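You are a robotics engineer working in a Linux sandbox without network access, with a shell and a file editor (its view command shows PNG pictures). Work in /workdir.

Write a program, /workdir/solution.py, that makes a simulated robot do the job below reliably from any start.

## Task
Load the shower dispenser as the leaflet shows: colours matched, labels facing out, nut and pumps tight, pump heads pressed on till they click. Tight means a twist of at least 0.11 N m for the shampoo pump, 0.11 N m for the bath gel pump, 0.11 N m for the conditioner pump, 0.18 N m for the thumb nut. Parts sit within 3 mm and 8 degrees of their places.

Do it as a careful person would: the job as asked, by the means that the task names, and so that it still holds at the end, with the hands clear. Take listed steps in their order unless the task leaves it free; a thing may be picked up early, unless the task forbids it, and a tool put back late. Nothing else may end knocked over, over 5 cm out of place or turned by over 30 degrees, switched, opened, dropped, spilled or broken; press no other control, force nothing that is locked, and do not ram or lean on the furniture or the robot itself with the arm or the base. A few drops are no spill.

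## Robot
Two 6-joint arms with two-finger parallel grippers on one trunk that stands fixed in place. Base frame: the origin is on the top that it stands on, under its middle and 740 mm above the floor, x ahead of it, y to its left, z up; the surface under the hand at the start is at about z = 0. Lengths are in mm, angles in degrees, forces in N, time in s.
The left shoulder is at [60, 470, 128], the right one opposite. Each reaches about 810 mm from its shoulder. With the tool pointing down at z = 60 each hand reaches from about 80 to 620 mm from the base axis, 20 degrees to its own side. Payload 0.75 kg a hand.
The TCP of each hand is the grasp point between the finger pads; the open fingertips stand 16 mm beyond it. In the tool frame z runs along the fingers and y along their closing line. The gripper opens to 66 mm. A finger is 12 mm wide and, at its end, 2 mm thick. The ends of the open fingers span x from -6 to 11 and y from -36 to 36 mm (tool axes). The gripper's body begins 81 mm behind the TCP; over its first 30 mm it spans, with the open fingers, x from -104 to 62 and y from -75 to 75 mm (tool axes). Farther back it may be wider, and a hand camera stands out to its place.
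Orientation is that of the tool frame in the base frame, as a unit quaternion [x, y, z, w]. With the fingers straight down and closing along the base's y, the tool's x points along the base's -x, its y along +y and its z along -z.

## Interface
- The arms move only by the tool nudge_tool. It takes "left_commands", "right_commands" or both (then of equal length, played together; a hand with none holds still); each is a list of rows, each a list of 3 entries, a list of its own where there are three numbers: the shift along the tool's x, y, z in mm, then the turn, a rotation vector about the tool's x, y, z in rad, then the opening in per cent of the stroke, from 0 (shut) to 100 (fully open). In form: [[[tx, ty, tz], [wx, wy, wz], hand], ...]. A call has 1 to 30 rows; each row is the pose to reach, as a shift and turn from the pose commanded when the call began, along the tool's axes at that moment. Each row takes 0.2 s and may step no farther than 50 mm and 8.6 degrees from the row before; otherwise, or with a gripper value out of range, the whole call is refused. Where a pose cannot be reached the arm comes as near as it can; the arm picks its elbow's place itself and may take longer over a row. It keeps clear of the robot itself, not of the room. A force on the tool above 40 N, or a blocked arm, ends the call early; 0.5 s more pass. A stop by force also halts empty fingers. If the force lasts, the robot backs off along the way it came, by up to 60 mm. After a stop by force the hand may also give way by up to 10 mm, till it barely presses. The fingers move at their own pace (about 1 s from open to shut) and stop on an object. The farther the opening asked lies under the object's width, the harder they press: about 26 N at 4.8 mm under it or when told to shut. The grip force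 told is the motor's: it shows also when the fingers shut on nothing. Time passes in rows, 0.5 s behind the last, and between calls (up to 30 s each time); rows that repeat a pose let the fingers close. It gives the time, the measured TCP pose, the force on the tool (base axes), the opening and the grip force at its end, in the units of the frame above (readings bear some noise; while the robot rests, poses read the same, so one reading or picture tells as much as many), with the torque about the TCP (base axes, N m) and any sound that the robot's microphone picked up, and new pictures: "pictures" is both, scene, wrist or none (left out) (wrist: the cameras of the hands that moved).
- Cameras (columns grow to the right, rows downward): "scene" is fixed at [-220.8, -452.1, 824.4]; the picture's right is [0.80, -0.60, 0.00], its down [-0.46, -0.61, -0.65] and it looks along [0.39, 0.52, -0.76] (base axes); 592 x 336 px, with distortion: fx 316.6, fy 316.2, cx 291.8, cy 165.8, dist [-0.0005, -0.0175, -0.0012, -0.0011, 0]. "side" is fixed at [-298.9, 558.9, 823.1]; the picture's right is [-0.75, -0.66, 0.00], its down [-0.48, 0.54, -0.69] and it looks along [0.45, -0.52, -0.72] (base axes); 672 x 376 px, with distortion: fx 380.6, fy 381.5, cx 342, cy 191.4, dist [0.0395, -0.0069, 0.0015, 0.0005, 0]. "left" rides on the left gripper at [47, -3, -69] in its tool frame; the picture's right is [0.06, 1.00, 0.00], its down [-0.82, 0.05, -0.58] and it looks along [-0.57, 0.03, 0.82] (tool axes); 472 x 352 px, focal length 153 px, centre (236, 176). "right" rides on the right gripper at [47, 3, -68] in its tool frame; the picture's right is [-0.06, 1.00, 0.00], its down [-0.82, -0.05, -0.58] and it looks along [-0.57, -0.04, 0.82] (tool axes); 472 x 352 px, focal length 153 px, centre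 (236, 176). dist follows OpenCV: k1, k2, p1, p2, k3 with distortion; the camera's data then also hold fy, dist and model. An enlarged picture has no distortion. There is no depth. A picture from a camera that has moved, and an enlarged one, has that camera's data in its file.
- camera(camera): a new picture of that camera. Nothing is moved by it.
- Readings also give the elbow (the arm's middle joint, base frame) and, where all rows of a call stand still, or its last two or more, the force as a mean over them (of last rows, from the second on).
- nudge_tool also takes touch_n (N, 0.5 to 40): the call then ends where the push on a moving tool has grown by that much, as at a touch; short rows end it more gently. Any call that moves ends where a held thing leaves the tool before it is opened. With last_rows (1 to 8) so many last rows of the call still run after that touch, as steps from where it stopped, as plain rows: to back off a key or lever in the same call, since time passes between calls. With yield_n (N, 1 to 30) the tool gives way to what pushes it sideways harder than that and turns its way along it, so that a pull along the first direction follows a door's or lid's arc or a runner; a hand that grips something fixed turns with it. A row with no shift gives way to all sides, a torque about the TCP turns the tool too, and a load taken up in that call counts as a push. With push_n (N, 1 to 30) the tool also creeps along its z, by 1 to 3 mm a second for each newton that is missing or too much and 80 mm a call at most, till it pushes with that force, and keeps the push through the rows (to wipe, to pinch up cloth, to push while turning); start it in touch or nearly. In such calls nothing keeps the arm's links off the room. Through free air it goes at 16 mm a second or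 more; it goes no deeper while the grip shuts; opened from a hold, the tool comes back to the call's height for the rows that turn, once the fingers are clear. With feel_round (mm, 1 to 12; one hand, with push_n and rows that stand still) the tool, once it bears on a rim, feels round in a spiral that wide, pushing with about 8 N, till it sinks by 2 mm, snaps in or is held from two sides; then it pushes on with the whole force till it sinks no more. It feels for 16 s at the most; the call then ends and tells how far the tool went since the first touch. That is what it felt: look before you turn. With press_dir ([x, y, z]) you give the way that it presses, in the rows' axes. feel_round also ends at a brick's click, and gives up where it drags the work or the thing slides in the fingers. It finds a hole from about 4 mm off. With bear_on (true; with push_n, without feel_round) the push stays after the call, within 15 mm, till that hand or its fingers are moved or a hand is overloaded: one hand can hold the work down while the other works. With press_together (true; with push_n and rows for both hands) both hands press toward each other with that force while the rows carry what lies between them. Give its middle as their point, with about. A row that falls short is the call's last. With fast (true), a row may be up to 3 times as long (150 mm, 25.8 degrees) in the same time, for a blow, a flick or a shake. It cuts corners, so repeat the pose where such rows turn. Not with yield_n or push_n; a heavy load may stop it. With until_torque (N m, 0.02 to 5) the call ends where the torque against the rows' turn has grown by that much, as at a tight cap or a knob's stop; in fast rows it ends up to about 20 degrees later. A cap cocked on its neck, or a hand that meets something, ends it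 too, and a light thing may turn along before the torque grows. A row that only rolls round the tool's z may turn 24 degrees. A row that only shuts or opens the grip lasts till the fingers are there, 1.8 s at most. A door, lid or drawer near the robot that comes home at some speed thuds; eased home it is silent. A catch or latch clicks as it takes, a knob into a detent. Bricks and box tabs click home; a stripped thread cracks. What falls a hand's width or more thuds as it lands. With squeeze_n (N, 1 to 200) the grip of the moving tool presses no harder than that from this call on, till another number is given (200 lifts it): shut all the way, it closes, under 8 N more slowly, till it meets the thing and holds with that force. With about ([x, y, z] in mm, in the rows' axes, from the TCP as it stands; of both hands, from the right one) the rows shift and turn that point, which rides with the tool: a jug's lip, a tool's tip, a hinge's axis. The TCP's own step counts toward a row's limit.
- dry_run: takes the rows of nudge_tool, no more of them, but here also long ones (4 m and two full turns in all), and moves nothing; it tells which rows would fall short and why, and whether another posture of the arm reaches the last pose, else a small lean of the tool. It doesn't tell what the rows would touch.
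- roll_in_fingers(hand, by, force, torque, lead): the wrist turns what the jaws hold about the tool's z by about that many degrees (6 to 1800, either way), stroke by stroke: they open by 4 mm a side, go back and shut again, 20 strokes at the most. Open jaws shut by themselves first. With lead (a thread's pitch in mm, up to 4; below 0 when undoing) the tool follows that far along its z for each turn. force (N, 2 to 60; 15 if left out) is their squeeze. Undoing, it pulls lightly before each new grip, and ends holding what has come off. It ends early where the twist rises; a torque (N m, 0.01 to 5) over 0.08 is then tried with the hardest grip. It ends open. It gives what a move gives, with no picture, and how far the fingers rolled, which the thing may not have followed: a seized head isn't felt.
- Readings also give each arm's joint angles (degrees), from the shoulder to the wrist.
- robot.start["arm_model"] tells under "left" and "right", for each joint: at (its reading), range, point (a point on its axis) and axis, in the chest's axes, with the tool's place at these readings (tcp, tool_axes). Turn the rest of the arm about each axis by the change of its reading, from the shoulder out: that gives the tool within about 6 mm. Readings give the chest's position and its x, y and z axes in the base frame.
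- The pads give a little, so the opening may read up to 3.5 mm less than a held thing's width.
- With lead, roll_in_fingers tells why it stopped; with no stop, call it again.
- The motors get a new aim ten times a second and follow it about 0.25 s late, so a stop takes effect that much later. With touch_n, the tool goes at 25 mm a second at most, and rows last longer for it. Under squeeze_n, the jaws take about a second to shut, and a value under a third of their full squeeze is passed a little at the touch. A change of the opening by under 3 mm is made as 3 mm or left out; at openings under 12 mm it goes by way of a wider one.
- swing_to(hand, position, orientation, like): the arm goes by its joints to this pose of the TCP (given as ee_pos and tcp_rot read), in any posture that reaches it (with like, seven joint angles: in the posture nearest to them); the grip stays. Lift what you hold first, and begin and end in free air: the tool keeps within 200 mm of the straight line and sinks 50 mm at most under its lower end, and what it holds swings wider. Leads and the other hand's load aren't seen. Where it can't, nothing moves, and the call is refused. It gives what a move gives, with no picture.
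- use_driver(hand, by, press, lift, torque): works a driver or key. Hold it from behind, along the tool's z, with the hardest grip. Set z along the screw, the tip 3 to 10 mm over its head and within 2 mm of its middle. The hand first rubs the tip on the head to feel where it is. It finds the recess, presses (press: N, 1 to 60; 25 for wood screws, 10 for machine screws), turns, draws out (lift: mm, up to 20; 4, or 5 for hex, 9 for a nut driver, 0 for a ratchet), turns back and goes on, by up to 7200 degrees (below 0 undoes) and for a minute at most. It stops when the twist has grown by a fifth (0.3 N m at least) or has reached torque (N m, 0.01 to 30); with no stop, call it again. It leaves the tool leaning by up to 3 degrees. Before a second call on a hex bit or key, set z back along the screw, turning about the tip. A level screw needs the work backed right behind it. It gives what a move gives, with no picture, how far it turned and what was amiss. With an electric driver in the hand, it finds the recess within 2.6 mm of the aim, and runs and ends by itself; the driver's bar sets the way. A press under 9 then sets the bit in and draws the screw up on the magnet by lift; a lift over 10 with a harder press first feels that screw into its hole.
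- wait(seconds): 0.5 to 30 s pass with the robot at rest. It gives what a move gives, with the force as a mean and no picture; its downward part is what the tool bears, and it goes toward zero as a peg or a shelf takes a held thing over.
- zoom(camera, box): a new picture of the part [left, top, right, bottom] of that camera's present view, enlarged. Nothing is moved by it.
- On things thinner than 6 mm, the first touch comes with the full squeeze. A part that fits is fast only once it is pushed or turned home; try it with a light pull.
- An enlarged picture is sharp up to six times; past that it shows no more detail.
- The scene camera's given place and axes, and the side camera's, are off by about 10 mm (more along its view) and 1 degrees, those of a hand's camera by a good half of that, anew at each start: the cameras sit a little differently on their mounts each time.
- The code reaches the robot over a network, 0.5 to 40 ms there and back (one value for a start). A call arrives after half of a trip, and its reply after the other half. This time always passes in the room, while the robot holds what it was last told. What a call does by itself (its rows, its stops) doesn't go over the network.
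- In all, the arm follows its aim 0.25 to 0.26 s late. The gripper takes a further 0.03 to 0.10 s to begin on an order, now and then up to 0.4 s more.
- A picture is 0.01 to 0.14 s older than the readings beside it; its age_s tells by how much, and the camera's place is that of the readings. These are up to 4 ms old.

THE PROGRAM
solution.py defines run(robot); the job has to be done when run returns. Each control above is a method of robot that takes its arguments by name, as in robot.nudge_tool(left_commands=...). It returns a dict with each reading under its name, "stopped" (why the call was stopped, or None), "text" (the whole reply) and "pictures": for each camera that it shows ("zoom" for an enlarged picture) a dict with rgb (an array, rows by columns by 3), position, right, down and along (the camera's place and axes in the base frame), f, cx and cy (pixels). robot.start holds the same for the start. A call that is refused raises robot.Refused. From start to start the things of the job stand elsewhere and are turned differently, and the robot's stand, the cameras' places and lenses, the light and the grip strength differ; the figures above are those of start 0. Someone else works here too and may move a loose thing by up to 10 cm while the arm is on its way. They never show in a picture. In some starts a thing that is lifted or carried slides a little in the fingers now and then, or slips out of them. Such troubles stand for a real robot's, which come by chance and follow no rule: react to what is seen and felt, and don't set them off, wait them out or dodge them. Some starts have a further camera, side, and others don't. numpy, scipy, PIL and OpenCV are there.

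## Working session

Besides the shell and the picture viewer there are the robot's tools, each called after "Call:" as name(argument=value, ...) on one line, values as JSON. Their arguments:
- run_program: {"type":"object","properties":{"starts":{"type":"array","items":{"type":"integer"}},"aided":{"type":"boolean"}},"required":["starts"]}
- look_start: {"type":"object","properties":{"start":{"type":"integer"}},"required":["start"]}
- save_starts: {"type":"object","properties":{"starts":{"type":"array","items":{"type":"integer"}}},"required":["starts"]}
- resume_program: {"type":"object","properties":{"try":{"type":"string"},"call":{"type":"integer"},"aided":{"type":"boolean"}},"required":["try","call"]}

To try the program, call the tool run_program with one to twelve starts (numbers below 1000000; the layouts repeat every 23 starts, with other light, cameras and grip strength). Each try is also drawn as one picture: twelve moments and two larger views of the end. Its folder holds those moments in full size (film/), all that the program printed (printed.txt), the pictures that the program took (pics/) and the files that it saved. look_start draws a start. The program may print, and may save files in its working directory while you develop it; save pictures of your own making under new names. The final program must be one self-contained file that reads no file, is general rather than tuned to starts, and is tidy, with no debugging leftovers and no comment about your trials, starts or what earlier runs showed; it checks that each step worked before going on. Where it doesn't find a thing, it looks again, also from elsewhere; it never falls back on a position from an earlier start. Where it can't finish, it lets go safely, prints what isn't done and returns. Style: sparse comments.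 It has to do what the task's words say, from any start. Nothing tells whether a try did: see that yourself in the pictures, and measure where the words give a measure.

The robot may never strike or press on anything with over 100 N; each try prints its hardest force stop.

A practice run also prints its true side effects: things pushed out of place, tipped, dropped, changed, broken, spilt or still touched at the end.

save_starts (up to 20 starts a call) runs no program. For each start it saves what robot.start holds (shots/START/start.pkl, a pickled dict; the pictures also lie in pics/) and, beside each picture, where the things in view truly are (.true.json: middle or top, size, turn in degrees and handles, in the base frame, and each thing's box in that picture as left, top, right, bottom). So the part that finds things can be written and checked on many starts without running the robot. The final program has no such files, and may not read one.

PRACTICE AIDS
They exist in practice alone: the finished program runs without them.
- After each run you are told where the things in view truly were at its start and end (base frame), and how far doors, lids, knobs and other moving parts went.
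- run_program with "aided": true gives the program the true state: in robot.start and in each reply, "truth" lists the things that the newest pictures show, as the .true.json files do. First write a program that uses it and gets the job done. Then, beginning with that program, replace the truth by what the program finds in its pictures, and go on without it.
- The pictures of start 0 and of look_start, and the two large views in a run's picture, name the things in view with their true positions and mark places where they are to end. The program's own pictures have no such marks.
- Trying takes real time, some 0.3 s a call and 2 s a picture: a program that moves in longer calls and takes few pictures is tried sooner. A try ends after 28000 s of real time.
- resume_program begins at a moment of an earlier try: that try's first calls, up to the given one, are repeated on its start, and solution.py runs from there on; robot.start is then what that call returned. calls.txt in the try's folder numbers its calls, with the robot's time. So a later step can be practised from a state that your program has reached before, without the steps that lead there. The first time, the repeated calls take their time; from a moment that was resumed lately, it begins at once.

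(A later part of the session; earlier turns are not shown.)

```bash
cd /workdir; awk '$1>=513 && $1<=572' runs/036_start1/log.txt | grep -v "fit#" | cut -c1-150 | sed 's/   */ /g' | head -70; cat > tmp/pumps.sh <<'EOF'
#!/bin/bash
# per screw: stroke notes and final measure
for d in /workdir/runs/$1*; do echo "$(basename $d)"; awk '/> screw /{printf "   %s:", $5} /note stroke 0/{printf " S%.0f", $6} /< holds/{printf "%s", ($5=="True"?"T":"f")} /< screw/{s=1} s&&/note measure/{s=0; gsub(/[\[\]]/," "); printf "  h=%s\n", $8}' $d/log.txt | cut -c1-200; done
EOF
chmod +x tmp/pumps.sh; tmp/pumps.sh 036; tmp/pumps.sh 029
```

```text
 513 476.6 > stroke right shampoo pump
 514 477.6 < set_opening 39.0 -> 39.7 0N
 517 482.7 < set_opening 0.0 -> 29.6 31N
 519 485.5 ! nudge_tool stopped in row 5 (right hand): the torque grew by the amount asked; the commanded pose is []
 519 485.5 note stroke 0.0 969.95 tq -0.07 tw -0.00 F [-1.9, -7.8, 0.6] [160.0, 10.0, 87.0] [18.0, 156.0] 172.0 0
 519 485.5 > holds right shampoo pump
 520 486.4 < set_opening 39.0 -> 39.4 0N
 524 489.5 < set_opening 0.0 -> 29.8 31N
 525 490.2 note bear -86.1 tq 0.17 tw 0.22 F [-1.3, -7.7, 0.7]
 526 491.0 note bear -82.1 tq 0.24 tw 0.26 F [0.0, -6.3, 1.2]
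 530 494.2 note bear -93.69 tq 0.37 tw 0.36 F [1.2, -8.3, 3.1]
 531 494.9 note bear -89.69 tq 0.33 tw 0.33 F [-1.1, -14.9, 0.7]
 535 498.2 note bear -100.37 tq 0.03 tw 0.08 F [2.5, 10.8, 3.9]
 536 498.9 note bear -96.37 tq 0.04 tw 0.07 F [2.5, 9.0, 3.8]
 537 499.8 note bear -92.37 tq -0.04 tw 0.05 F [-0.1, -1.9, -1.4]
 538 500.7 note bear -88.37 tq 0.02 tw 0.08 F [0.0, 1.9, 0.7]
 539 501.4 note bear -84.37 tq 0.02 tw 0.09 F [1.4, 12.3, 5.6]
 540 502.2 note bear -80.37 tq 0.04 tw 0.10 F [3.1, 11.7, 5.6]
 541 502.9 note bear -76.37 tq 0.02 tw 0.05 F [2.1, 8.6, 4.3]
 542 503.7 note bear -72.37 tq 0.07 tw 0.09 F [0.8, 6.0, 3.6]
 543 504.4 note bear -68.37 tq 0.03 tw 0.06 F [0.7, 3.6, 1.9]
 544 505.1 note bear -64.37 tq 0.03 tw 0.09 F [0.3, 1.6, 1.2]
 545 505.9 note bear -60.37 tq 0.05 tw 0.09 F [0.2, 1.7, 1.0]
 546 506.6 note bear -56.37 tq 0.03 tw 0.05 F [-0.5, -5.0, 0.4]
 547 507.3 < holds False
 547 507.3 > stroke right shampoo pump
 548 508.2 < set_opening 39.0 -> 39.4 0N
 551 511.5 < set_opening 0.0 -> 29.4 31N
 553 513.1 ! nudge_tool stopped in row 2 (right hand): the torque grew by the amount asked; the commanded pose is []
 553 513.1 note stroke 0.0 1006.97 tq -0.04 tw -0.00 F [-0.3, -2.1, -6.2] [160.0, 10.0, 87.0] [17.0, 156.0] 163.0 0
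 553 513.1 > holds right shampoo pump
 554 514.0 < set_opening 39.0 -> 38.9 0N
 558 517.5 < set_opening 0.0 -> 29.9 31N
 559 518.2 note bear -86.2 tq 0.12 tw 0.17 F [-0.2, -6.6, 0.4]
 560 518.9 note bear -82.2 tq 0.37 tw 0.39 F [0.4, -4.8, 3.5]
 561 519.6 note bear -78.2 tq 0.24 tw 0.23 F [-1.4, -8.3, 3.3]
 565 522.7 note bear -88.38 tq 0.14 tw 0.20 F [-2.5, -19.0, 0.1]
 566 523.4 note bear -84.38 tq 0.2 tw 0.27 F [0.3, -12.1, 3.6]
 567 524.1 note bear -80.38 tq 0.26 tw 0.30 F [1.9, -9.1, 7.7]
 571 527.5 note bear -90.49 tq -0.05 tw 0.02 F [5.8, 9.6, 5.5]
 572 528.6 ! nudge_tool stopped in row 1 (right hand): the held thing left the tool; the commanded pose is now the []
 572 528.6 > recover shampoo pump the right arm was stopped: stopped in row 1 (right hand): the held thing left the tool; th
036_start1
   nut: S2160T  h=-0.08
   shampoo: S970f S1007   shampoo: S1033T  h=1.84
   shampoo: S936f S974f S1017f S1055T  h=1.38
   shampoo: S990f S1030f S1069T  h=1.22
   bath: S910f S1162T  h=0.64
   conditioner: S1149T  h=0.54
036_start10
   nut: S2185T  h=-0.26
036_start14
   nut: S2197T  h=-0.19
   shampoo: S897f S947f S987f S1164T  h=0.65
   bath: S1153T  h=0.57
   conditioner: S1085T  h=0.86
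036_start2
   nut: S2187T  h=-0.11
   shampoo: S921f S1179T  h=0.64
   bath: S1156T  h=0.59
   conditioner: S897f S1144T  h=0.63
036_start22
   nut: S2183T  h=-0.08
   shampoo: S1161T  h=1.39
   shampoo: S987T  h=0.58
   bath: S1166T  h=0.6
   conditioner: S1170T  h=0.37
036_start4
   nut: S2185T  h=-0.05
   shampoo: S1151T  h=0.26
   bath: S906f S947f S1004f S1042T  h=2.09
   bath: S903f S942f S1001f S1055T  h=1.04
   conditioner: S897f S960f S1022f S1075T  h=0.86
036_start7
036_start9
   nut: S2181T  h=-0.73
   shampoo: S1166T  h=0.69
   bath: S1118T  h=0.52
   conditioner: S1145T  h=0.36
029_start11
   nut: S2164T  h=-0.23
   shampoo: S1148T  h=0.35
   bath: S897f S1140T  h=0.57
   conditioner: S897f S939f S1161T  h=0.16
029_start2
   nut: S2196T  h=0.05
   shampoo: S897f S964f S1007f S1047T  h=2.41
   shampoo: S865f S904f S1111T  h=0.61
   bath: S1155T  h=0.54
   conditioner: S969f S1213T  h=0.14
029_start5
   nut: S2164T  h=0.46
   shampoo: S1156T  h=0.44
   bath: S1164T  h=0.71
   conditioner: S1174T  h=0.12
029_start9
```

```bash
cd /workdir; wc -l src/*.py; cat src/job.py
```

```text
  282 src/arm.py
  103 src/calib.py
  271 src/cell.py
  104 src/dev.py
   10 src/devlog.py
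   41 src/devvis.py
   65 src/find.py
   94 src/geo.py
  506 src/job.py
   35 src/kin.py
  100 src/shapes.py
  334 src/vis.py
 1945 total
from cell import *


# ---------------------------------------------------------------- the job

def fitting(mouth, rest, stages, side, angle, pitch=None, grip=None, twist=None):
    """Heights over the seat where a part meets its mate and where it comes to rest; stops over the mouth; the aim's tolerance."""
    return SimpleNamespace(**locals())


FITTINGS = {
    'bottle': fitting(26.8, 0, (30, 8, 3), 0.9, 1.0),
    'yoke': fitting(20.5, 0, (28, 8, 3), 0.55, 0.4),
    'nut': fitting(10.5, 5.9, (28, 10, 3), 0.7, 1.0, pitch=1, grip=21.0, twist=0.18),
    'pump': fitting(15.6, 9.6, (120, 108, 24, 3), 0.7, 1.0, pitch=3, grip=20.5, twist=0.11),
    'head': fitting(12.5, 4.5, (30, 10, 3), 0.55, 1.0),
}
MATES = {'pump': 'bottle', 'head': 'pump'}
SEARCH = (0, 0), (0, 0), (1.5, 0), (-1.5, 0), (3, 0), (0, 1.2), (0, -1.2)
AFFORDABLE, ENGAGED = 30, 100


def upright(T, z):
    return pose([*T[:2, 3], z], rz(heading(T)))


def lift(part, T):
    """How far a part at this pose must rise to be clear."""
    return RACK_TOP + 2 if part.sort == 'pump' and lean(T) < 45 else 40


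class Job(Cell):
    def mate(self, part):
        return self.parts.get((MATES.get(part.sort), part.tint))

    def seat(self, part):
        """Where the part belongs, in the base's frame."""
        if part.sort == 'bottle':
            return pose([0, self.pocket[part.tint], FLOOR])
        if part.sort == 'yoke':
            holes = np.array([(0, self.pocket[t]) for t in COLOURS] + [(STUD_X, 0)])
            pegs = np.array([apply(self.parts['bottle', t].fitted, [0, 0, NECK])[:2] for t in COLOURS] + [(STUD_X, 0)])
            A = np.vstack([[[1, 0, -y], [0, 1, x]] for x, y in holes])
            x, y, turn = np.linalg.lstsq(A, (pegs - holes).ravel(), rcond=None)[0]
            return pose([x, y, FLOOR + SHOULDER], rz(turn))
        if part.sort == 'nut':
            return pose([STUD_X, 0, FLOOR + SHOULDER + 5])
        top = NECK if part.sort == 'pump' else STEM.points[:, 2].max()
        return pose(apply(self.mate(part).fitted, [0, 0, top - FITTINGS[part.sort].mouth]))

    def dispenser(self, *but):
        """The base and what is fitted on it."""
        return [self.base] + [t for p in self.things(*but) if getattr(p, 'fitted', None) is not None for t in p.pieces()]

    # ------------------------------------------------------------ planning

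    def stance(self, arm, part, T, rise, opening):
        """The cost of having the hand at this pose: nearness to obstacles, to the arm's foot and to the ends of its reach."""
        slack, P = min(arm.slack(T), arm.slack(shifted(T, rise * UP))), hand_points(round(opening))
        foot = SHUNNED.distance(apply(T, P)).min()
        if slack < 0.5 or foot < -10:
            return np.inf
        gaps = np.minimum(self.room(arm, T, P, part), self.room(arm, shifted(T, 30 * UP), P, part))
        room = min(gaps[:-1].min(), *(STAND.distance(apply(T, P) + z * UP).min() for z in (70, 120, 170)))
        return ((max(0, 14 - room) / 5) ** 2 + 20 * max(0, 2 - room) + max(0, -gaps[-1]) / 12 + max(0, 15 - foot) / 3
                + 4 / (1 + slack) + (arm.ik(T)[5] / 1.6) ** 2)

    def plan(self, part, start, goal, rise, grasps, costs):
        """The cheapest way from one pose of a part to another: its arm, grasp and turn about the part's axis."""
        turns = [pose(R=rz(rad(a))) for a in part.kind.turns]

        def key(arm, T):
            return arm.name, (T.round(2) + 0.0).tobytes()

        def stance(arm, T, rise):
            if key(arm, T) not in costs:
                costs[key(arm, T)] = ((180 - lean(T)) / 20) ** 2 + self.stance(arm, part, T, rise, grasp.opening - 6)
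            return costs[key(arm, T)]

        while True:
            best = SimpleNamespace(cost=AFFORDABLE, arm=None)
            for arm, grasp in itertools.product(self.arms, grasps):
                T = start @ grasp.T @ grasp.skew
                cost = grasp.cost + stance(arm, T, lift(part, start))
                if cost < best.cost:
                    cost += sum(3 for a, old in part.tried if a is arm and norm(gap(old, T) / np.repeat([20, 0.3], 3)) < 1)
                for turn in turns if cost < best.cost else ():
                    total = cost + stance(arm, goal @ turn @ grasp.T, rise)
                    if total < best.cost:
                        best = SimpleNamespace(cost=total, arm=arm, grasp=grasp, turn=turn, ends=(T, goal @ turn @ grasp.T))
            if best.arm is None:
                return None
            barred = next((T for T in best.ends if not best.arm.reaches(T)), None)
            if barred is None:
                return best
            costs[key(best.arm, barred)] = np.inf

    def plan_to_seat(self, part, start):
        fitting = FITTINGS[part.sort]
        return self.plan(part, start, self.calib.base @ self.seat(part), fitting.mouth + fitting.stages[0], part.kind.grasps, {})

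    def relay(self, part):
        """Set a part down on a free spot from which it can go to its seat."""
        spots, costs = [pose([x, y, 0]) for x in range(20, 301, 40) for y in range(-320, 321, 40)], {}
        around = np.vstack([ring(norm(part.shape.points[:, :2], axis=1).max() + 25, 3), [0, 0, 3]])
        spots = [T for T in spots if self.gaps(apply(T, around), part).min() > 8]
        spots.sort(key=lambda T: norm((T - part.T)[:2, 3]) + 2 * norm((T - self.calib.base)[:2, 3]))
        for spot, yaw in itertools.product(spots[:24:2], rad([0, 45, -45, 90, -90])):
            spot = pose(spot[:3, 3], rz(heading(self.calib.base) + yaw))
            way = self.plan(part, part.T, spot, 40, [*part.kind.grasps, *part.kind.spare], costs)
            if way and self.plan_to_seat(part, spot):
                self.take(way.arm, part, way.grasp)
                return self.set_down(way.arm, spot @ way.turn)
        raise Trouble(f'no hand can bring the {part.name} to its place')

    # ------------------------------------------------------------ picking up

    def inspect(self, part):
        """Look at a loose part from above."""
        arm, yoke = self.nearest(part.T[:3, 3]), part.sort == 'yoke'
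        top = apply(part.T, [0, 0, part.shape.points[:, 2].max()])
        self.visit(arm, top, (260 if yoke else 190) * UP)
        self.look(arm, part, spread(6, 5, 7, 5) if yoke else spread(6, 0.5, 0.2, 10), rough=True)
        pic = self.look(arm, part, spread(2, 3, 3, 2) if yoke else spread(2, 0.5, 0.2, 2))
        if yoke:
            spots = np.stack(np.meshgrid(*(c + np.arange(-100, 100, 3.0) for c in part.T[:2, 3]), 14.0), -1).reshape(-1, 3)
            wood = in_view(pic, spots, self.things()) & (pic.sample(pic.mask('wood'), pic.project(spots)[None])[0] > 0.6)
            self.rest = [Patch(spots[wood, :2], 14)]
        if part.sort == 'bottle':
            self.find_label(arm, part)

    def label_signs(self, part, pics):
        """For each face of a bottle: its pose, how much paler its middle is than its ends, and how well it was seen."""
        spots = np.array([[(-21, y, z) for y in (-12, -4, 4, 12) for z in zs] for zs in ((44, 58, 88), (30, 34, 97))]).reshape(-1, 3)
        faces, signs, seen = [part.T @ pose(R=rz(k * np.pi / 2)) for k in range(4)], np.zeros(4), np.zeros(4)
        for (k, T), pic in itertools.product(enumerate(faces), pics):
            P = apply(T, spots)
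            way = pic.eye - P.mean(0)
            weight = -T[:3, 0] @ way / norm(way) ** 2 * 300
            free = in_view(pic, P, self.things(part)).reshape(2, -1)
            if weight > 0.2 and free.mean(1).min() > 0.6:
                pale = np.log(pic.rgb[..., 1] + 4) - 0.6 * pic.mask(part.tint)
                label, band = np.average(pic.sample(pale, pic.project(P)[None]).reshape(2, -1), 1, free)
                signs[k], seen[k] = signs[k] + weight * (label - band), seen[k] + weight
        self.note(part, signs / (seen + 0.1), seen)
        return faces, signs / (seen + 0.1), seen

    def find_label(self, arm, part):
        """Turn the bottle's frame to the face with the label."""
        pics, visits = part.shots + [arm.snap()], np.zeros(4)
        for _ in range(5):
            faces, signs, seen = self.label_signs(part, pics)
            if np.sort(signs)[-1] > 0.25 + max(0, np.sort(signs)[-2]):
                part.T = faces[signs.argmax()]
                return
            k = np.argmin(seen + visits - [0.1 * T[:3, 0] @ self.calib.base[:3, 0] for T in faces])
            visits[k] += 2
            self.visit(arm, apply(part.T, [0, 0, 70]), 190 * UP - 130 * faces[k][:3, 0])
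            self.look(arm, part, spread(2, 0.5, 0.2, 2))
            pics.append(arm.snap(part.corners()))
        raise Lost(f'the label of the {part.name} is not to be seen')

    def take(self, arm, part, grasp):
        """Come down round the part, shut the fingers and lift it clear."""
        width, pad, yoke, approach = grasp.width, grasp.pad * UP, part.sort == 'yoke', grasp.T @ grasp.skew
        part.tried.append((arm, part.T @ approach))
        self.go(arm, arm.above(part.T @ approach, 40), opening=grasp.opening)
        for rise in (40 if part.sort == 'bottle' else 28), 6:
            self.look(arm, part, spread(3, 2, 1.5, 2) if yoke else spread(3, 0.5, 0.2, 2))
            goal = arm.above(part.T @ approach, rise)
            arm.must(arm.move(goal, 15))
            arm.settle(goal, side=1.5, height=2.5, angle=2, tries=3)
        self.look(arm, part, spread(1.5, 1.5, 1, 1) if yoke else spread(1.5, 0.5, 0.2, 1))
        goal = part.T @ approach
        if yoke:
            arm.settle(shifted(goal, 6 * UP), side=0.8, height=2)
            arm.set_opening(width + 6)
            goal = goal @ pose([0, 0, min(0, apply(goal, hand_points(round(width + 6)))[:, 2].min() - part.corners()[:, 2].min() + 1)])
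        arm.must(arm.move(goal, 6))
        arm.settle(goal, pad, side=0.7, height=0.8, tries=5)
        arm.set_opening(0)
        if abs(arm.opening - width + 1.5) > 4:
            raise Lost(f'the fingers missed the {part.name}')
        hold = inv(arm.T) @ part.T
        centring = gap(inv(grasp.T), hold) * [0, 1, 0, 1, 0, len(part.kind.turns) == 1]
        arm.held, arm.grasp, arm.hold = part, grasp, motion(-centring, pad) @ hold
        arm.hold[1, 3] -= apply(arm.hold @ grasp.T, pad)[1]
        arm.must(arm.move(arm.above(arm.T, lift(part, part.T)), 15))
        self.look_in_hand(arm, [arm.snap(part.focus(arm.T @ arm.hold), 14)])

    def look_in_hand(self, arm, pics, others=()):
        """Measure how the held part sits in the fingers."""
        part, tool = arm.held, pics[0].tool
        axes = np.kron(np.eye(2), tool[:3, :3])
        pieces, pivot = part.pieces(tool @ arm.hold), apply(tool, [0, 0, arm.grasp.pad])
        near, wide = (axes @ np.diag(np.square([x, 1, z, *rad(turns)])) @ axes.T for x, z, turns in ((1, 1, (0.5, 1, 0.6)), (3, 6, (2, 7, 4))))
        found = refit(pieces, pics, near, wide, pivot, [pics[0].fingers, *others])
        if found.share < 0.45 or arm.opening < arm.grasp.width - 6:
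            raise Lost(f'the {part.name} has slipped')
        arm.hold = inv(tool) @ found.move @ tool @ arm.hold

    # ------------------------------------------------------------ putting in place

    def home(self, arm):
        """Look at the held part and the dispenser together; gives the tool's pose with the part on its seat."""
        part, mate, group = arm.held, self.mate(arm.held), self.dispenser()
        mouth = apply(self.calib.base @ self.seat(part), FITTINGS[part.sort].mouth * UP)
        held = Thing(part.shape, arm.T @ arm.hold)
        pics = [arm.snap(np.vstack([t.corners() for t in group])), arm.snap(part.focus(held.T))]
        if part.sort != 'yoke':
            pics.append(arm.snap(mouth + ring(26, 0, n=8)))
        self.look_in_hand(arm, pics[1:] if part.sort != 'yoke' else pics, [mate.at(arm.drift @ mate.T)] if part.sort == 'pump' else [])
        held.T = pics[0].tool @ arm.hold
        cov = 3 * self.calib.doubt(pics[0], mouth, base=True) + spread(1, 1.5, 0.4, 0.3)
        found = fit([t.at(arm.drift @ t.T) for t in group], pics[::2], cov, mouth, [pics[0].fingers, held])
        if found.share < 0.45:
            raise Trouble(f'the place for the {part.name} is not to be made out')
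        arm.drift = found.move @ arm.drift
        if mate:
            T, others = arm.drift @ mate.T, [t.at(arm.drift @ t.T) for t in self.dispenser(mate)]
            found = fit(mate.pieces(T), pics[2:], spread(0.4, 0.02, 0.02, 0.5), mouth, [pics[0].fingers, held] + others)
            if found.share > 0.6 and found.count > 100:
                mate.fitted = inv(arm.drift @ self.calib.base) @ found.move @ T
        return arm.drift @ self.calib.base @ self.seat(part) @ arm.turn @ inv(arm.hold)

    def line_up(self, arm, stages, aside):
        """Bring the held part to just above its mouth; gives the tool's pose with the part on its seat."""
        fitting, home = FITTINGS[arm.held.sort], shifted(self.home(arm), aside)
        for stage in stages:
            rise, slack = (fitting.mouth + stage) * UP, 1 if stage == stages[-1] else 1.5
            for _ in range(4):
                tip = arm.hold[:3, 3]
                if abs(arm.miss(shifted(home, rise), tip)[2]) > 3:
                    arm.must(arm.move(shifted(home, rise), 12))
                arm.settle(shifted(home, rise), tip, 0.8 * slack * fitting.side, 1.2 * slack ** 2, slack * fitting.angle)
                home = shifted(self.home(arm), aside)
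                miss = arm.miss(shifted(home, rise), tip)
                if norm(miss[:2]) < slack * fitting.side and deg(norm(miss[3:])) < 1.5 * slack * fitting.angle:
                    break
        return home

    def slide_in(self, arm, home):
        """Lower the held part through its mouth till it rests; False if it catches on the way."""
        fitting = FITTINGS[arm.held.sort]
        for rise in np.linspace(fitting.mouth, fitting.rest - 1.5, 3 + int((fitting.mouth - fitting.rest) / 9))[1:]:
            arm.must(arm.move(shifted(home, rise * UP), 4))
            height = -arm.miss(home, arm.hold[:3, 3])[2]
            self.note(arm.held, rise, height)
            if height > max(rise + 4.5, fitting.rest + 3):
                return False
        return True

    def bring(self, part):
        """Fetch a part and lower it onto its mate; gives the arm and the tool's pose with the part on its seat."""
        for _ in range(4):
            self.locate(part)
            self.inspect(part)
            way, fitting = self.plan_to_seat(part, part.T), FITTINGS[part.sort]
            if way:
                break
            self.relay(part)
        else:
            raise Trouble(f'no hand can bring the {part.name} to its place')
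        arm, arm.turn = way.arm, way.turn
        self.take(arm, part, way.grasp)
        self.go(arm, shifted(self.calib.base @ self.seat(part) @ arm.turn @ inv(arm.hold), (fitting.mouth + fitting.stages[0]) * UP))
        arm.drift, arm.heard, stages = pose(), '', fitting.stages[1:]
        for farther, left in SEARCH:
            home = self.line_up(arm, stages, rz(heading(arm.T)) @ [-farther, left, 0])
            if self.slide_in(arm, home):
                return arm, home
            arm.must(arm.move(shifted(home, (fitting.mouth + 8) * UP), 6))
            stages = stages[-1:]
        raise Trouble(f'the {part.name} does not go in')

    def let_go(self, arm, rise=45):
        part = arm.held
        arm.rest_at(arm.T)
        arm.set_opening(arm.grasp.width + 8)
        part.T, part.shots, arm.held = arm.T @ arm.hold, [], None
        arm.must(arm.move(shifted(arm.T, rise * UP), 15))

    def set_down(self, arm, T):
        """Stand the held part at this pose on the table, or hang it in the rack."""
        part = arm.held
        self.go(arm, shifted(T @ inv(arm.hold), lift(part, T) * UP))
        self.look_in_hand(arm, [arm.snap(part.focus(arm.T @ arm.hold), 14)])
        for rise in lift(part, T), 5:
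            goal = shifted(T @ inv(arm.hold), rise * UP)
            arm.must(arm.move(goal, 12))
            arm.settle(goal, arm.hold[:3, 3], 1.0, 2.0, 1.5, 4)
        arm.move(shifted(goal, -7 * UP), 3)
        self.let_go(arm)
        part.T = T

    # ------------------------------------------------------------ checking

    def view(self, arm, part):
        """A close picture of a part on the dispenser, with its camera placed by the rest of the dispenser."""
        group, pivot = self.dispenser(part), apply(part.T, part.kind.shape.points.mean(0))
        pics = [arm.snap(np.vstack([t.corners() for t in group])), arm.snap(part.focus(), 10)]
        found = fit(group, pics, 3 * self.calib.doubt(pics[0], pivot, base=True), pivot, [pics[0].fingers, part])
        arm.drift = found.move if found.share > 0.45 else pose()
        pics[1].T, pics[1].fingers.T = inv(arm.drift) @ pics[1].T, inv(arm.drift) @ pics[1].fingers.T
        return pics[1]

    def measure(self, arm, part, rise):
        """Look at a part on the dispenser from above and from the front; gives its pose in the base's frame."""
        part.fitted = shifted(self.seat(part), rise * UP)
        others, turn = self.dispenser(part), 0.1 if len(part.kind.turns) > 1 else 2
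        part.shots = [self.view(arm, part)]
        self.visit(arm, apply(part.T, [0, 0, part.kind.shape.points[:, 2].mean()]), self.calib.base[:3, :3] @ [-105, 0, 150])
        part.shots.append(self.view(arm, part))
        found = refit(part.pieces(), part.shots, spread(1, 2, 1, turn), spread(3, 6, 5, 3 * turn), None, others)
        self.note(part, found.share, *np.split(gap(inv(self.calib.base) @ found.move @ part.T, self.seat(part)) * [1, 1, 1, 57, 57, 57], 2))
        if found.share < 0.45:
            raise (Trouble if part.turned > ENGAGED else Lost)(f'the {part.name} is not to be seen on the dispenser')
        return inv(self.calib.base) @ found.move @ part.T

    def check(self, arm, part, rise=0.0, play=2.2):
        """Note a part as fitted if it is so high over its seat."""
        T = self.measure(arm, part, rise)
        miss = gap(T, part.fitted)
        if part.turned < ENGAGED and (norm(miss[:2]) > 2.6 or abs(miss[2]) > play or deg(norm(miss[3:])) > 6):
            part.fitted, part.T = None, self.calib.base @ T
            raise Trouble(f'the {part.name} is not on its seat')
        if part.sort == 'bottle':
            _, signs, seen = self.label_signs(part, part.shots)
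            if seen[0] and signs[0] < 0.05:
                part.fitted = None
                raise Trouble(f'the label of the {part.name} does not face out')
        part.fitted = upright(T, part.fitted[2, 3])

    # ------------------------------------------------------------ screwing and pressing

    def height(self, part):
        """How far over its seat a threaded part stands, by the count of its turns."""
        thread = FITTINGS[part.sort]
        return max(0, thread.rest - thread.pitch * part.turned / 360) if thread.pitch else 0

    def screw_grip(self, arm, part, frame=pose()):
        p = apply(frame @ self.calib.base @ self.seat(part), (FITTINGS[part.sort].grip + self.height(part)) * UP)
        return pose(p, frame[:3, :3] @ down(arm.bearing(p)))

    def regrip(self, arm, part, angle):
        """Open, wind the wrist to the angle and take the part afresh."""
        grip = self.screw_grip(arm, part, arm.drift)
        arm.set_opening(part.kind.width + 8)
        arm.reset_aim()
        arm.must(arm.rest_at(grip) and arm.roll(angle))
        arm.set_opening(0)
        if abs(arm.opening - part.kind.width + 1) > 3:
            raise Trouble(f'the fingers missed the {part.name}')
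        return grip

    def stroke(self, arm, part):
        """Turn the part on as far as the wrist goes; False if it stalls."""
        grip, start = self.regrip(arm, part, -150), arm.rolled
        arm.rest_at(shifted(grip, -(2 + FITTINGS[part.sort].pitch / 2) * UP))
        brisk = np.clip(start + 360 * self.height(part) / FITTINGS[part.sort].pitch - 70, start, 150)
        went = arm.roll(brisk, 20, until_torque=0.13) and (brisk == 150 or arm.roll(150, 8, until_torque=0.13))
        part.turned += max(0, arm.rolled - start)
        self.note(part, went, part.turned)
        return went and arm.rest_at(self.screw_grip(arm, part, arm.drift))

    def bear(self, arm, twist):
        """Turn on in small steps; True once the wrist has borne the twist at two steps running."""
        borne = 0
        for angle in arm.rolled + np.arange(4, 49, 4):
            arm.must(arm.roll(angle))
            borne = borne + 1 if arm.twist > twist else 0
            self.note(arm.held, angle)
            if borne == 2:
                return True
        return False

    def holds(self, arm, part):
        """Whether a stalled part stays firm. Short of its seat, it is backed off and tried with the hand bearing another way."""
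        firm = max(0.21, FITTINGS[part.sort].twist + 0.06)
        for k in range(17 if self.height(part) > 1 else 1):
            if k % 4 == 0:
                grip = self.regrip(arm, part, -90 + 40 * (k // 4))
            stall = arm.rolled
            if k % 4:
                arm.must(arm.roll(stall - 20 - 2 * k) and arm.rest_at(shifted(grip, rz(2.4 * k) @ [6, 0, 0])) and arm.roll(stall - 12))
            if not self.bear(arm, firm):
                part.turned += arm.rolled - stall
                arm.rest_at(grip)
                return False
        return True

    def screw(self, part):
        """Turn a part that sits on its thread; gives the arm, and whether the part came tight."""
        thread = FITTINGS[part.sort]
        arm = min(self.arms, key=lambda a: self.stance(a, part, self.screw_grip(a, part), 45, part.kind.width + 10) - 0.2 * (a is self.active))
        for rise in 45, 12:
            self.go(arm, shifted(self.screw_grip(arm, part), rise * UP), opening=part.kind.width + 10)
            self.view(arm, part)
        grip, tight = self.screw_grip(arm, part, arm.drift), False
        arm.settle(shifted(grip, 12 * UP), side=1, height=2, tries=4)
        arm.must(arm.move(grip, 6))
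        arm.settle(grip, side=0.6, angle=1)
        while not tight and part.turned < 360 * thread.rest / thread.pitch + 900:
            tight = not self.stroke(arm, part) and self.holds(arm, part)
        arm.set_opening(part.kind.width + 8)
        arm.must(arm.move(shifted(arm.T, 45 * UP), 15))
        return arm, tight

    def tighten(self, part):
        """Screw a part down and see that it is."""
        thread, (arm, tight) = FITTINGS[part.sort], self.screw(part)
        T, seat = self.measure(arm, part, self.height(part) if tight else thread.rest), self.seat(part)
        height = T[2, 3] - seat[2, 3]
        part.turned, part.fitted = 360 * max(0, thread.rest - height) / thread.pitch, upright(T, seat[2, 3])
        if height > thread.rest - 1:
            part.fitted, part.T, part.turned = None, self.calib.base @ T, 0.0
            raise Trouble(f'the {part.name} does not take its thread')
        if height > 1.3 or not tight:
            raise Trouble(f'the {part.name} is not tight')

    def press(self, arm, home):
        """Push the held head down, harder and harder, till it clicks."""
        q, tip = arm.ik(shifted(home, UP)), arm.hold[:3, 3]
        for force in range(3, 28, 3):
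            clicked = 'snap' in arm.heard
            arm.send([arm.lean_on(q, -force * UP, tip)] * 2)
            self.note(arm.held, force, -arm.miss(home, tip)[2])
            if clicked:
                break
        return 'snap' in arm.heard

    # ------------------------------------------------------------ the steps

    def load(self, part):
        arm, clicked = self.active, True
        if part.fitted is None:
            arm, home = self.bring(part)
            clicked = part.sort != 'head' or self.press(arm, home)
            self.let_go(arm, 70 if part.sort in ('bottle', 'yoke') else 45)
        self.check(arm, part, self.height(part), 2.2 if clicked else 1.0)
        if FITTINGS[part.sort].pitch:
            self.tighten(part)

    def recover(self, part, trouble):
        """Get the hand free after a mishap."""
        arm = self.active
        if arm is None:
            return
        if arm.held and arm.set_opening(0) is not None and arm.opening > arm.grasp.width - 6:
            arm.move(shifted(arm.T, 40 * UP), 15)
            return self.set_down(arm, part.T)
        if arm.held:
            part.T = upright(arm.T @ arm.hold, 0)
        arm.held = None
        arm.set_opening(max(arm.opening, part.kind.width + 8))
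        arm.move(arm.raised(arm.T, arm.T[2, 3] + 45), 15)
        if isinstance(trouble, Lost):
            part.lose()

    def do(self, part):
        trouble = None
        for _ in range(8):
            try:
                if trouble:
                    self.recover(part, trouble)
                return self.load(part)
            except Trouble as new:
                print(f'{new}; trying again')
                trouble = new
        raise Trouble(f'the {part.name} could not be fitted')

    def steps(self):
        """The parts in the leaflet's order; of a kind, the one that goes farthest first."""
        order = []
        for sort in FITTINGS:
            parts = [p for p in self.parts.values() if p.sort == sort]
            arm = self.nearest(np.mean([p.T[:3, 3] for p in parts if p.T is not None] or [np.zeros(3)], 0))
            order += sorted(parts, key=lambda p: -norm(apply(self.calib.base, [0, self.pocket.get(p.tint, 0), 0]) - arm.shoulder))
        return order

    def note(self, *a):
        pass

    def withdraw(self):
        """Put down what is still held and take the hand clear."""
        arm = self.active
        for step in lambda: arm.held and self.recover(arm.held, None), lambda: self.park(arm):
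            try:
                arm and step()
            except (Trouble, self.robot.Refused) as trouble:
                print(trouble)


def run(robot):
    job = Job(robot)
    left = list(job.parts.values())
    try:
        job.survey()
        left = job.steps()
        while left:
            job.do(left[0])
            left.pop(0)
    except (Trouble, robot.Refused) as trouble:
        print(trouble)
    job.withdraw()
    print('Not done: ' + ', '.join(part.name for part in left) if left else 'The dispenser is loaded.')
```

```bash
cd /workdir; cat src/cell.py
```

```text
from find import *


# ---------------------------------------------------------------- the work place

COLOURS = {'green': 'shampoo', 'orange': 'bath gel', 'pink': 'conditioner'}
UP, ROUND = np.array([0, 0, 1.0]), list(range(0, 360, 15))
TILTS = (0, -10, 10, -20, 20, -27, 27, -33, 33)
LOOKOUTS = (150, 70, 0), (60, 180, 70), (80, 300, 0), (280, 330, 0), (250, 160, -70)


def grasps(points, width, pad, yaws, tilts=TILTS, skews=((0, 0),)):
    """Tool poses on a part; the pads meet it at one of the points, pad mm beyond the TCP.

    With a skew (mm, degrees) the hand comes off-centre and rolled, and the fingers draw the part in as they shut."""
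    return [SimpleNamespace(T=pose(p, down(rad(yaw), (0, rad(tilt)))) @ pose([-2.4, 0, -pad]), width=width, pad=pad,
                            skew=motion(np.array([0, aside, 0, rad(roll), 0, 0]), pad * UP), opening=min(STROKE, width + 16 + 2 * abs(aside)),
                            cost=(abs(aside) + abs(roll)) / 6 + max(0, pad - 9) / 2)
            for p, yaw, tilt, (aside, roll) in itertools.product(points, yaws, tilts, skews)]


def both_ways(*yaws):
    return [yaw + flip for yaw in yaws for flip in (0, 180)]


def kind(shape, grasps, spare=(), level=0.0, white=None, turns=(0,)):
    """spare: grasps that only serve to move it on the table; turns: the turns that make no difference."""
    solids = shape.solids + (white.solids if white else [])
    whole, outside, width = Shape(solids, holes=shape.holes), skin(solids, 10), grasps[0].width
    return SimpleNamespace(**locals())


KINDS = {
    'bottle': kind(BOTTLE, grasps([(0, 0, 88)], 42, 8, (90, 270)), grasps([(0, 0, 88)], 42, 8, (0, 180))),
    'yoke': kind(YOKE, grasps([(0, y, 2) for y in (-31, 31)], 40, 14, (90, 270), TILTS[:5]), level=8),
    'nut': kind(NUT, grasps([(0, 0, 10)], 26.4, 8, ROUND, TILTS[:5]), turns=ROUND),
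    'pump': kind(COLLAR, grasps([(0, 0, 10.5)], 31, 9, ROUND), level=RACK_TOP, white=STEM, turns=ROUND),
    'head': kind(HEAD, grasps([(0, 0, 17)], 25.2, 7, both_ways(0, -15, 15, -30, 30)), [
        *grasps([(0, 0, 17)], 25.2, 9, both_ways(-30, 30, -42, 42), TILTS[:7], ((0, 0), (8, 12), (-8, -12), (14, 20), (-14, -20))),
        *(g for pad in (8, 12) for g in grasps([(-10.8, 0, 16.5)], 46.8, pad, both_ways(90, 78, 102), TILTS, ((0, 0), (0, 15), (0, -15))))]),
}


class Part(Thing):
    def __init__(self, sort, tint):
        self.sort, self.kind, self.fitted, self.shots, self.last, self.turned, self.tried = sort, KINDS[sort], None, [], None, 0.0, []
        super().__init__(self.kind.whole, None, tint)
        self.name = f"{COLOURS.get(tint, '')} {sort}".strip()

    def lose(self):
        self.last, self.T, self.fitted = self.last if self.T is None else self.T[:3, 3] * [1, 1, 0], None, None

    def focus(self, T=None):
        """The points that a close picture should take in."""
        P = self.shape.points
        return apply(self.T if T is None else T, P[P[:, 2] >= 0])

    def pieces(self, T=None):
        T = self.T if T is None else T
        return [Thing(self.kind.shape, T, self.tint)] + ([Thing(self.kind.white, T)] if self.kind.white else [])


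class Patch:
    """A low obstacle, known by the spots of the table that it covers."""

    def __init__(self, spots, height):
        self.spots, self.height = np.vstack([spots, [1e4, 1e4]]), height

    def distance(self, P):
        return np.maximum(cKDTree(self.spots).query(P[:, :2])[0] - 1, P[:, 2] - self.height).min()


class Lost(Trouble):
    """A part is not where it was thought to be."""


class Cell:
    """What stands where, and moving and looking among it."""

    def __init__(self, robot):
        self.robot, self.arms = robot, [Arm(robot, 'left'), Arm(robot, 'right')]
        self.calib = Calibration(self.arms)
        self.parts = {(sort, tint): Part(sort, tint) for sort, tints in (
            ('bottle', COLOURS), ('pump', COLOURS), ('yoke', ['black']), ('head', COLOURS), ('nut', ['brass'])) for tint in tints}
        self.fixed, self.rest, self.active, self.shots = [Thing(STAND, pose())], [], None, []

    @property
    def base(self):
        return Thing(BASE, self.calib.base)

    def things(self, *but):
        """All that is known to stand about, except for the given parts."""
        for p in self.parts.values():
            if p.fitted is not None:
                p.T = self.calib.base @ p.fitted
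        held = [a.held for a in self.arms]
        return self.fixed + [self.base] + [p for p in self.parts.values() if p.T is not None and p not in but and p not in held]

    def nearest(self, p):
        return min(self.arms, key=lambda arm: norm(arm.shoulder - p))

    def gaps(self, P, *but):
        """Distance of the points from each obstacle; the last is the space behind the base, where the leaflet stands."""
        return np.array([t.distance(P) for t in self.things(*but) + self.rest + [Thing(BEHIND, self.calib.base)]])

    def room(self, arm, T, P, *but):
        """The same for points that ride with the tool at this pose; the forearm counts against the robot's stand."""
        gaps, joints = self.gaps(apply(T, P), *but), arm.chain(arm.ik(T))[2]
        gaps[0] = min(gaps[0], STAND.distance(np.linspace(joints[2], joints[3], 12), 70).min() - 38)
        return gaps

    def use(self, arm):
        """One arm works at a time; the other is parked."""
        if self.active not in (None, arm):
            self.park(self.active)
        self.active = arm
        arm.reset_aim()

    def route(self, arm, goal, opening):
        """Postures that lead over everything that is in the way; None if there are none."""
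        P = hand_points(round(max(arm.opening, opening or 0)))
        if arm.held:
            P = np.vstack([P, apply(arm.hold, arm.held.kind.outside)])
        need = np.minimum(np.minimum(self.room(arm, arm.T, P), self.room(arm, goal, P)) - 3, 14)
        far = norm((goal - arm.T)[:2, 3]) > 50
        lowest = NECK + 12 - min(apply(T, P)[:, 2].min() - T[2, 3] for T in (arm.T, goal)) if far else 0
        least, best = 7, None
        for detour, z in itertools.product((False, True), [lowest] + [z for z in range(90, 361, 30) if z > lowest]):
            stops = [arm.T, arm.raised(arm.T, z), arm.raised(goal, z), goal]
            if detour:
                stops.insert(2, arm.unpolar(np.r_[rad(-55) * arm.side, 330, (arm.polar(stops[1]) + arm.polar(stops[2]))[2:] / 2]))
            path = [q for A, B in zip(stops, stops[1:]) if norm(A - B) > 1e-6 for q in arm.arc(B, A)]
            short = 0
            for T in (arm.fk(a + (b - a) * u) for a, b in zip([arm.q] + path, path) for u in (0.5, 1)):
                short = max(short, (need - self.room(arm, T, P)).max(), np.inf if arm.slack(T) < -3 else 0)
                if short >= least:
                    break
            if short < least:
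                least, best = short - 1, path
            if least < 1:
                break
        return best

    def go(self, arm, *goals, opening=None):
        """Move to the first of the goals that there is a free way to."""
        self.use(arm)
        for path in (self.route(arm, goal, opening) for goal in goals):
            if path:
                arm.must(arm.follow(path, grip=opening and 100 * opening / STROKE))
                arm.confirm_aim()
            if path is not None:
                return
        raise Trouble('there is no free way')

    def park(self, arm):
        self.active = None
        self.go(arm, pose([290, 450 * arm.side, 320], down(0)))
        self.active = None

    def visit(self, arm, target, offset):
        """Bring the hand's camera near target + offset, with the target in its free view."""
        options = []
        for pull, yaw, tilt in itertools.product(range(0, 300, 25), rad(np.arange(-150, 151, 30)), rad([-30, -15, 0, 15])):
            eye = target + offset + rz(arm.bearing(target)) @ [-pull, 0, 0]
            R = down(arm.bearing(eye) + yaw, (0, tilt))
            x, y, z = R.T @ (target - eye)
            cost = (np.arctan2(-x, z) - 0.12) ** 2 / 0.03 + np.arctan2(y, z) ** 2 / 0.2 + (yaw / 2) ** 2 + (tilt / 0.5) ** 2 + pull / 25
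            options.append((cost, pose(eye - R @ arm.mount[:3, 3], R)))
        free = (T for _, T in sorted(options, key=lambda o: o[0])
                if arm.slack(T) > 2 and self.room(arm, T, hand_points(STROKE))[:-1].min() > 15)
        self.go(arm, *itertools.islice(free, 12), opening=STROKE)

    def tour(self, arm):
        """Go round the lookouts and give a picture from each."""
        for x, y, yaw in LOOKOUTS:
            p = np.array([x, y * arm.side, 320])
            self.go(arm, pose(p, down(arm.bearing(p) + rad(yaw) * arm.side)), opening=STROKE)
            yield arm.snap()

    def calibrate(self, arm):
        shots, close, seen = [], [], False
        for pic in self.tour(arm):
            shots.append(pic)
            arm.table = table_colour([p.rgb for p in shots])
            if len(shots) in (1, 4):
                self.calib.see_fingers(arm.snap(np.array([apply(arm.T, [2, y, 8]) for y in (-42, 42)]), 14))
            seen = self.see_base(arm, close) or seen if seen else self.calib.find_base(arm.place_picture(pic))
        if not seen:
            raise Trouble('the base is not to be seen')
        for offset in (-110, 0, 265), (0, 0, 275), (70, 0, 275):
            self.visit(arm, apply(self.calib.base, [15, 0, 25]), self.calib.base[:3, :3] @ offset)
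            shots.append(arm.snap())
            self.see_base(arm, close)
        for pic in shots + close:
            pic.table, pic.masks = arm.table, {}
        self.shots += shots
        return close

    def see_base(self, arm, kept=None):
        pic = arm.snap(self.base.corners(), 8)
        good = self.calib.see_base(pic, [t for t in self.things() if t.shape is not BASE])
        if good and kept is not None:
            kept.append(pic)
        return good

    def survey(self):
        for arm in self.arms:
            arm.reset_aim()
            arm.must(arm.follow(arm.arc(arm.raised(arm.T, 300))))
            arm.must(arm.follow(arm.arc(pose([290, 450 * arm.side, 320], down(0)))))
        self.read_tags([pic for arm in self.arms for pic in self.calibrate(arm)])
        for pic in self.shots:
            pic.arm.place_picture(pic)
        for part in self.parts.values():
            self.spot(part, self.shots)
        pumps = np.array([p.T[:3, 3] for p in self.parts.values() if p.sort == 'pump' and p.T is not None])
        if len(pumps) > 1:
            along = np.linalg.svd(pumps - pumps.mean(0))[2][0]
            self.fixed.append(Thing(RACK, pose([*pumps.mean(0)[:2], 0], rz(np.arctan2(along[0], -along[1]))), 'wood'))

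    def read_tags(self, pics):
        """Which pocket has which colour on its tag."""
        spots = np.array([[(-28, y + dy, z) for dy in (-15, -8, 0, 8, 15) for z in (17, 28)] for y in (PITCH, 0, -PITCH)])
        hues = np.zeros((3, 2))
        for pic in pics:
            pic.arm.place_picture(pic)
            P, eye = apply(self.calib.base, spots), apply(inv(self.calib.base), pic.eye)
            if in_view(pic, P.reshape(-1, 3)).all():
                hue = np.median(pic.sample(np.dstack(pic.chroma()[:2]), pic.project(P)), 1)
                hues += (hue - hue.mean(0)) * max(0, (-28 - eye[0]) / norm(eye)) ** 2
        usual = {'green': (-0.27, 0.15), 'orange': (0.42, 0.15), 'pink': (0.49, -0.05)}
        order = max(itertools.permutations(COLOURS), key=lambda tints: (hues * [usual[t] for t in tints]).sum())
        if not hues.any():
            raise Trouble('the colour tags are not to be seen')
        self.pocket = dict(zip(order, (PITCH, 0, -PITCH)))

    def spot(self, part, pics):
        T, score = detect(part.pieces()[0], [pose([0, 0, part.kind.level])], pics, self.things(part))
        part.T, part.shots = T if score > 0.18 else None, list(pics)
        return part.T is not None

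    def locate(self, part):
        """Search for a missing part, first round where it was last and then everywhere."""
        if part.T is not None:
            return
        pics, arms = [], self.arms
        if part.last is not None:
            arms = sorted(arms, key=lambda arm: norm(arm.shoulder - part.last))
            for offset in (0, 0, 320), (-100, 40, 290), (90, -40, 290):
                self.visit(arms[0], part.last, np.array(offset))
                pics.append(arms[0].snap())
            if self.spot(part, pics):
                return
        for arm in arms:
            pics += self.tour(arm)
            if self.spot(part, pics):
                return
        raise Trouble(f'the {part.name} is not to be found')

    def look(self, arm, part, cov, rough=False):
        """Measure a part afresh, given how far off it may be."""
        pivot = apply(part.T, part.kind.shape.points.mean(0))
        pic = arm.snap(part.focus(), 10 if rough else 5)
        others = [pic.fingers] + [t for t in self.things(part) if norm(t.T[:2, 3] - pivot[:2]) < 220]
        cov = cov + self.calib.doubt(pic, pivot)
        found = fit(part.pieces(), [pic], cov, pivot, others, rough)
        T = found.move @ part.T
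        if found.share < 0.5 or (contrast(part.pieces(T)[0], pic, others[1:]) or 0) < 0.15:
            raise Lost(f'the {part.name} is not where it was')
        part.T = T
        return pic
```

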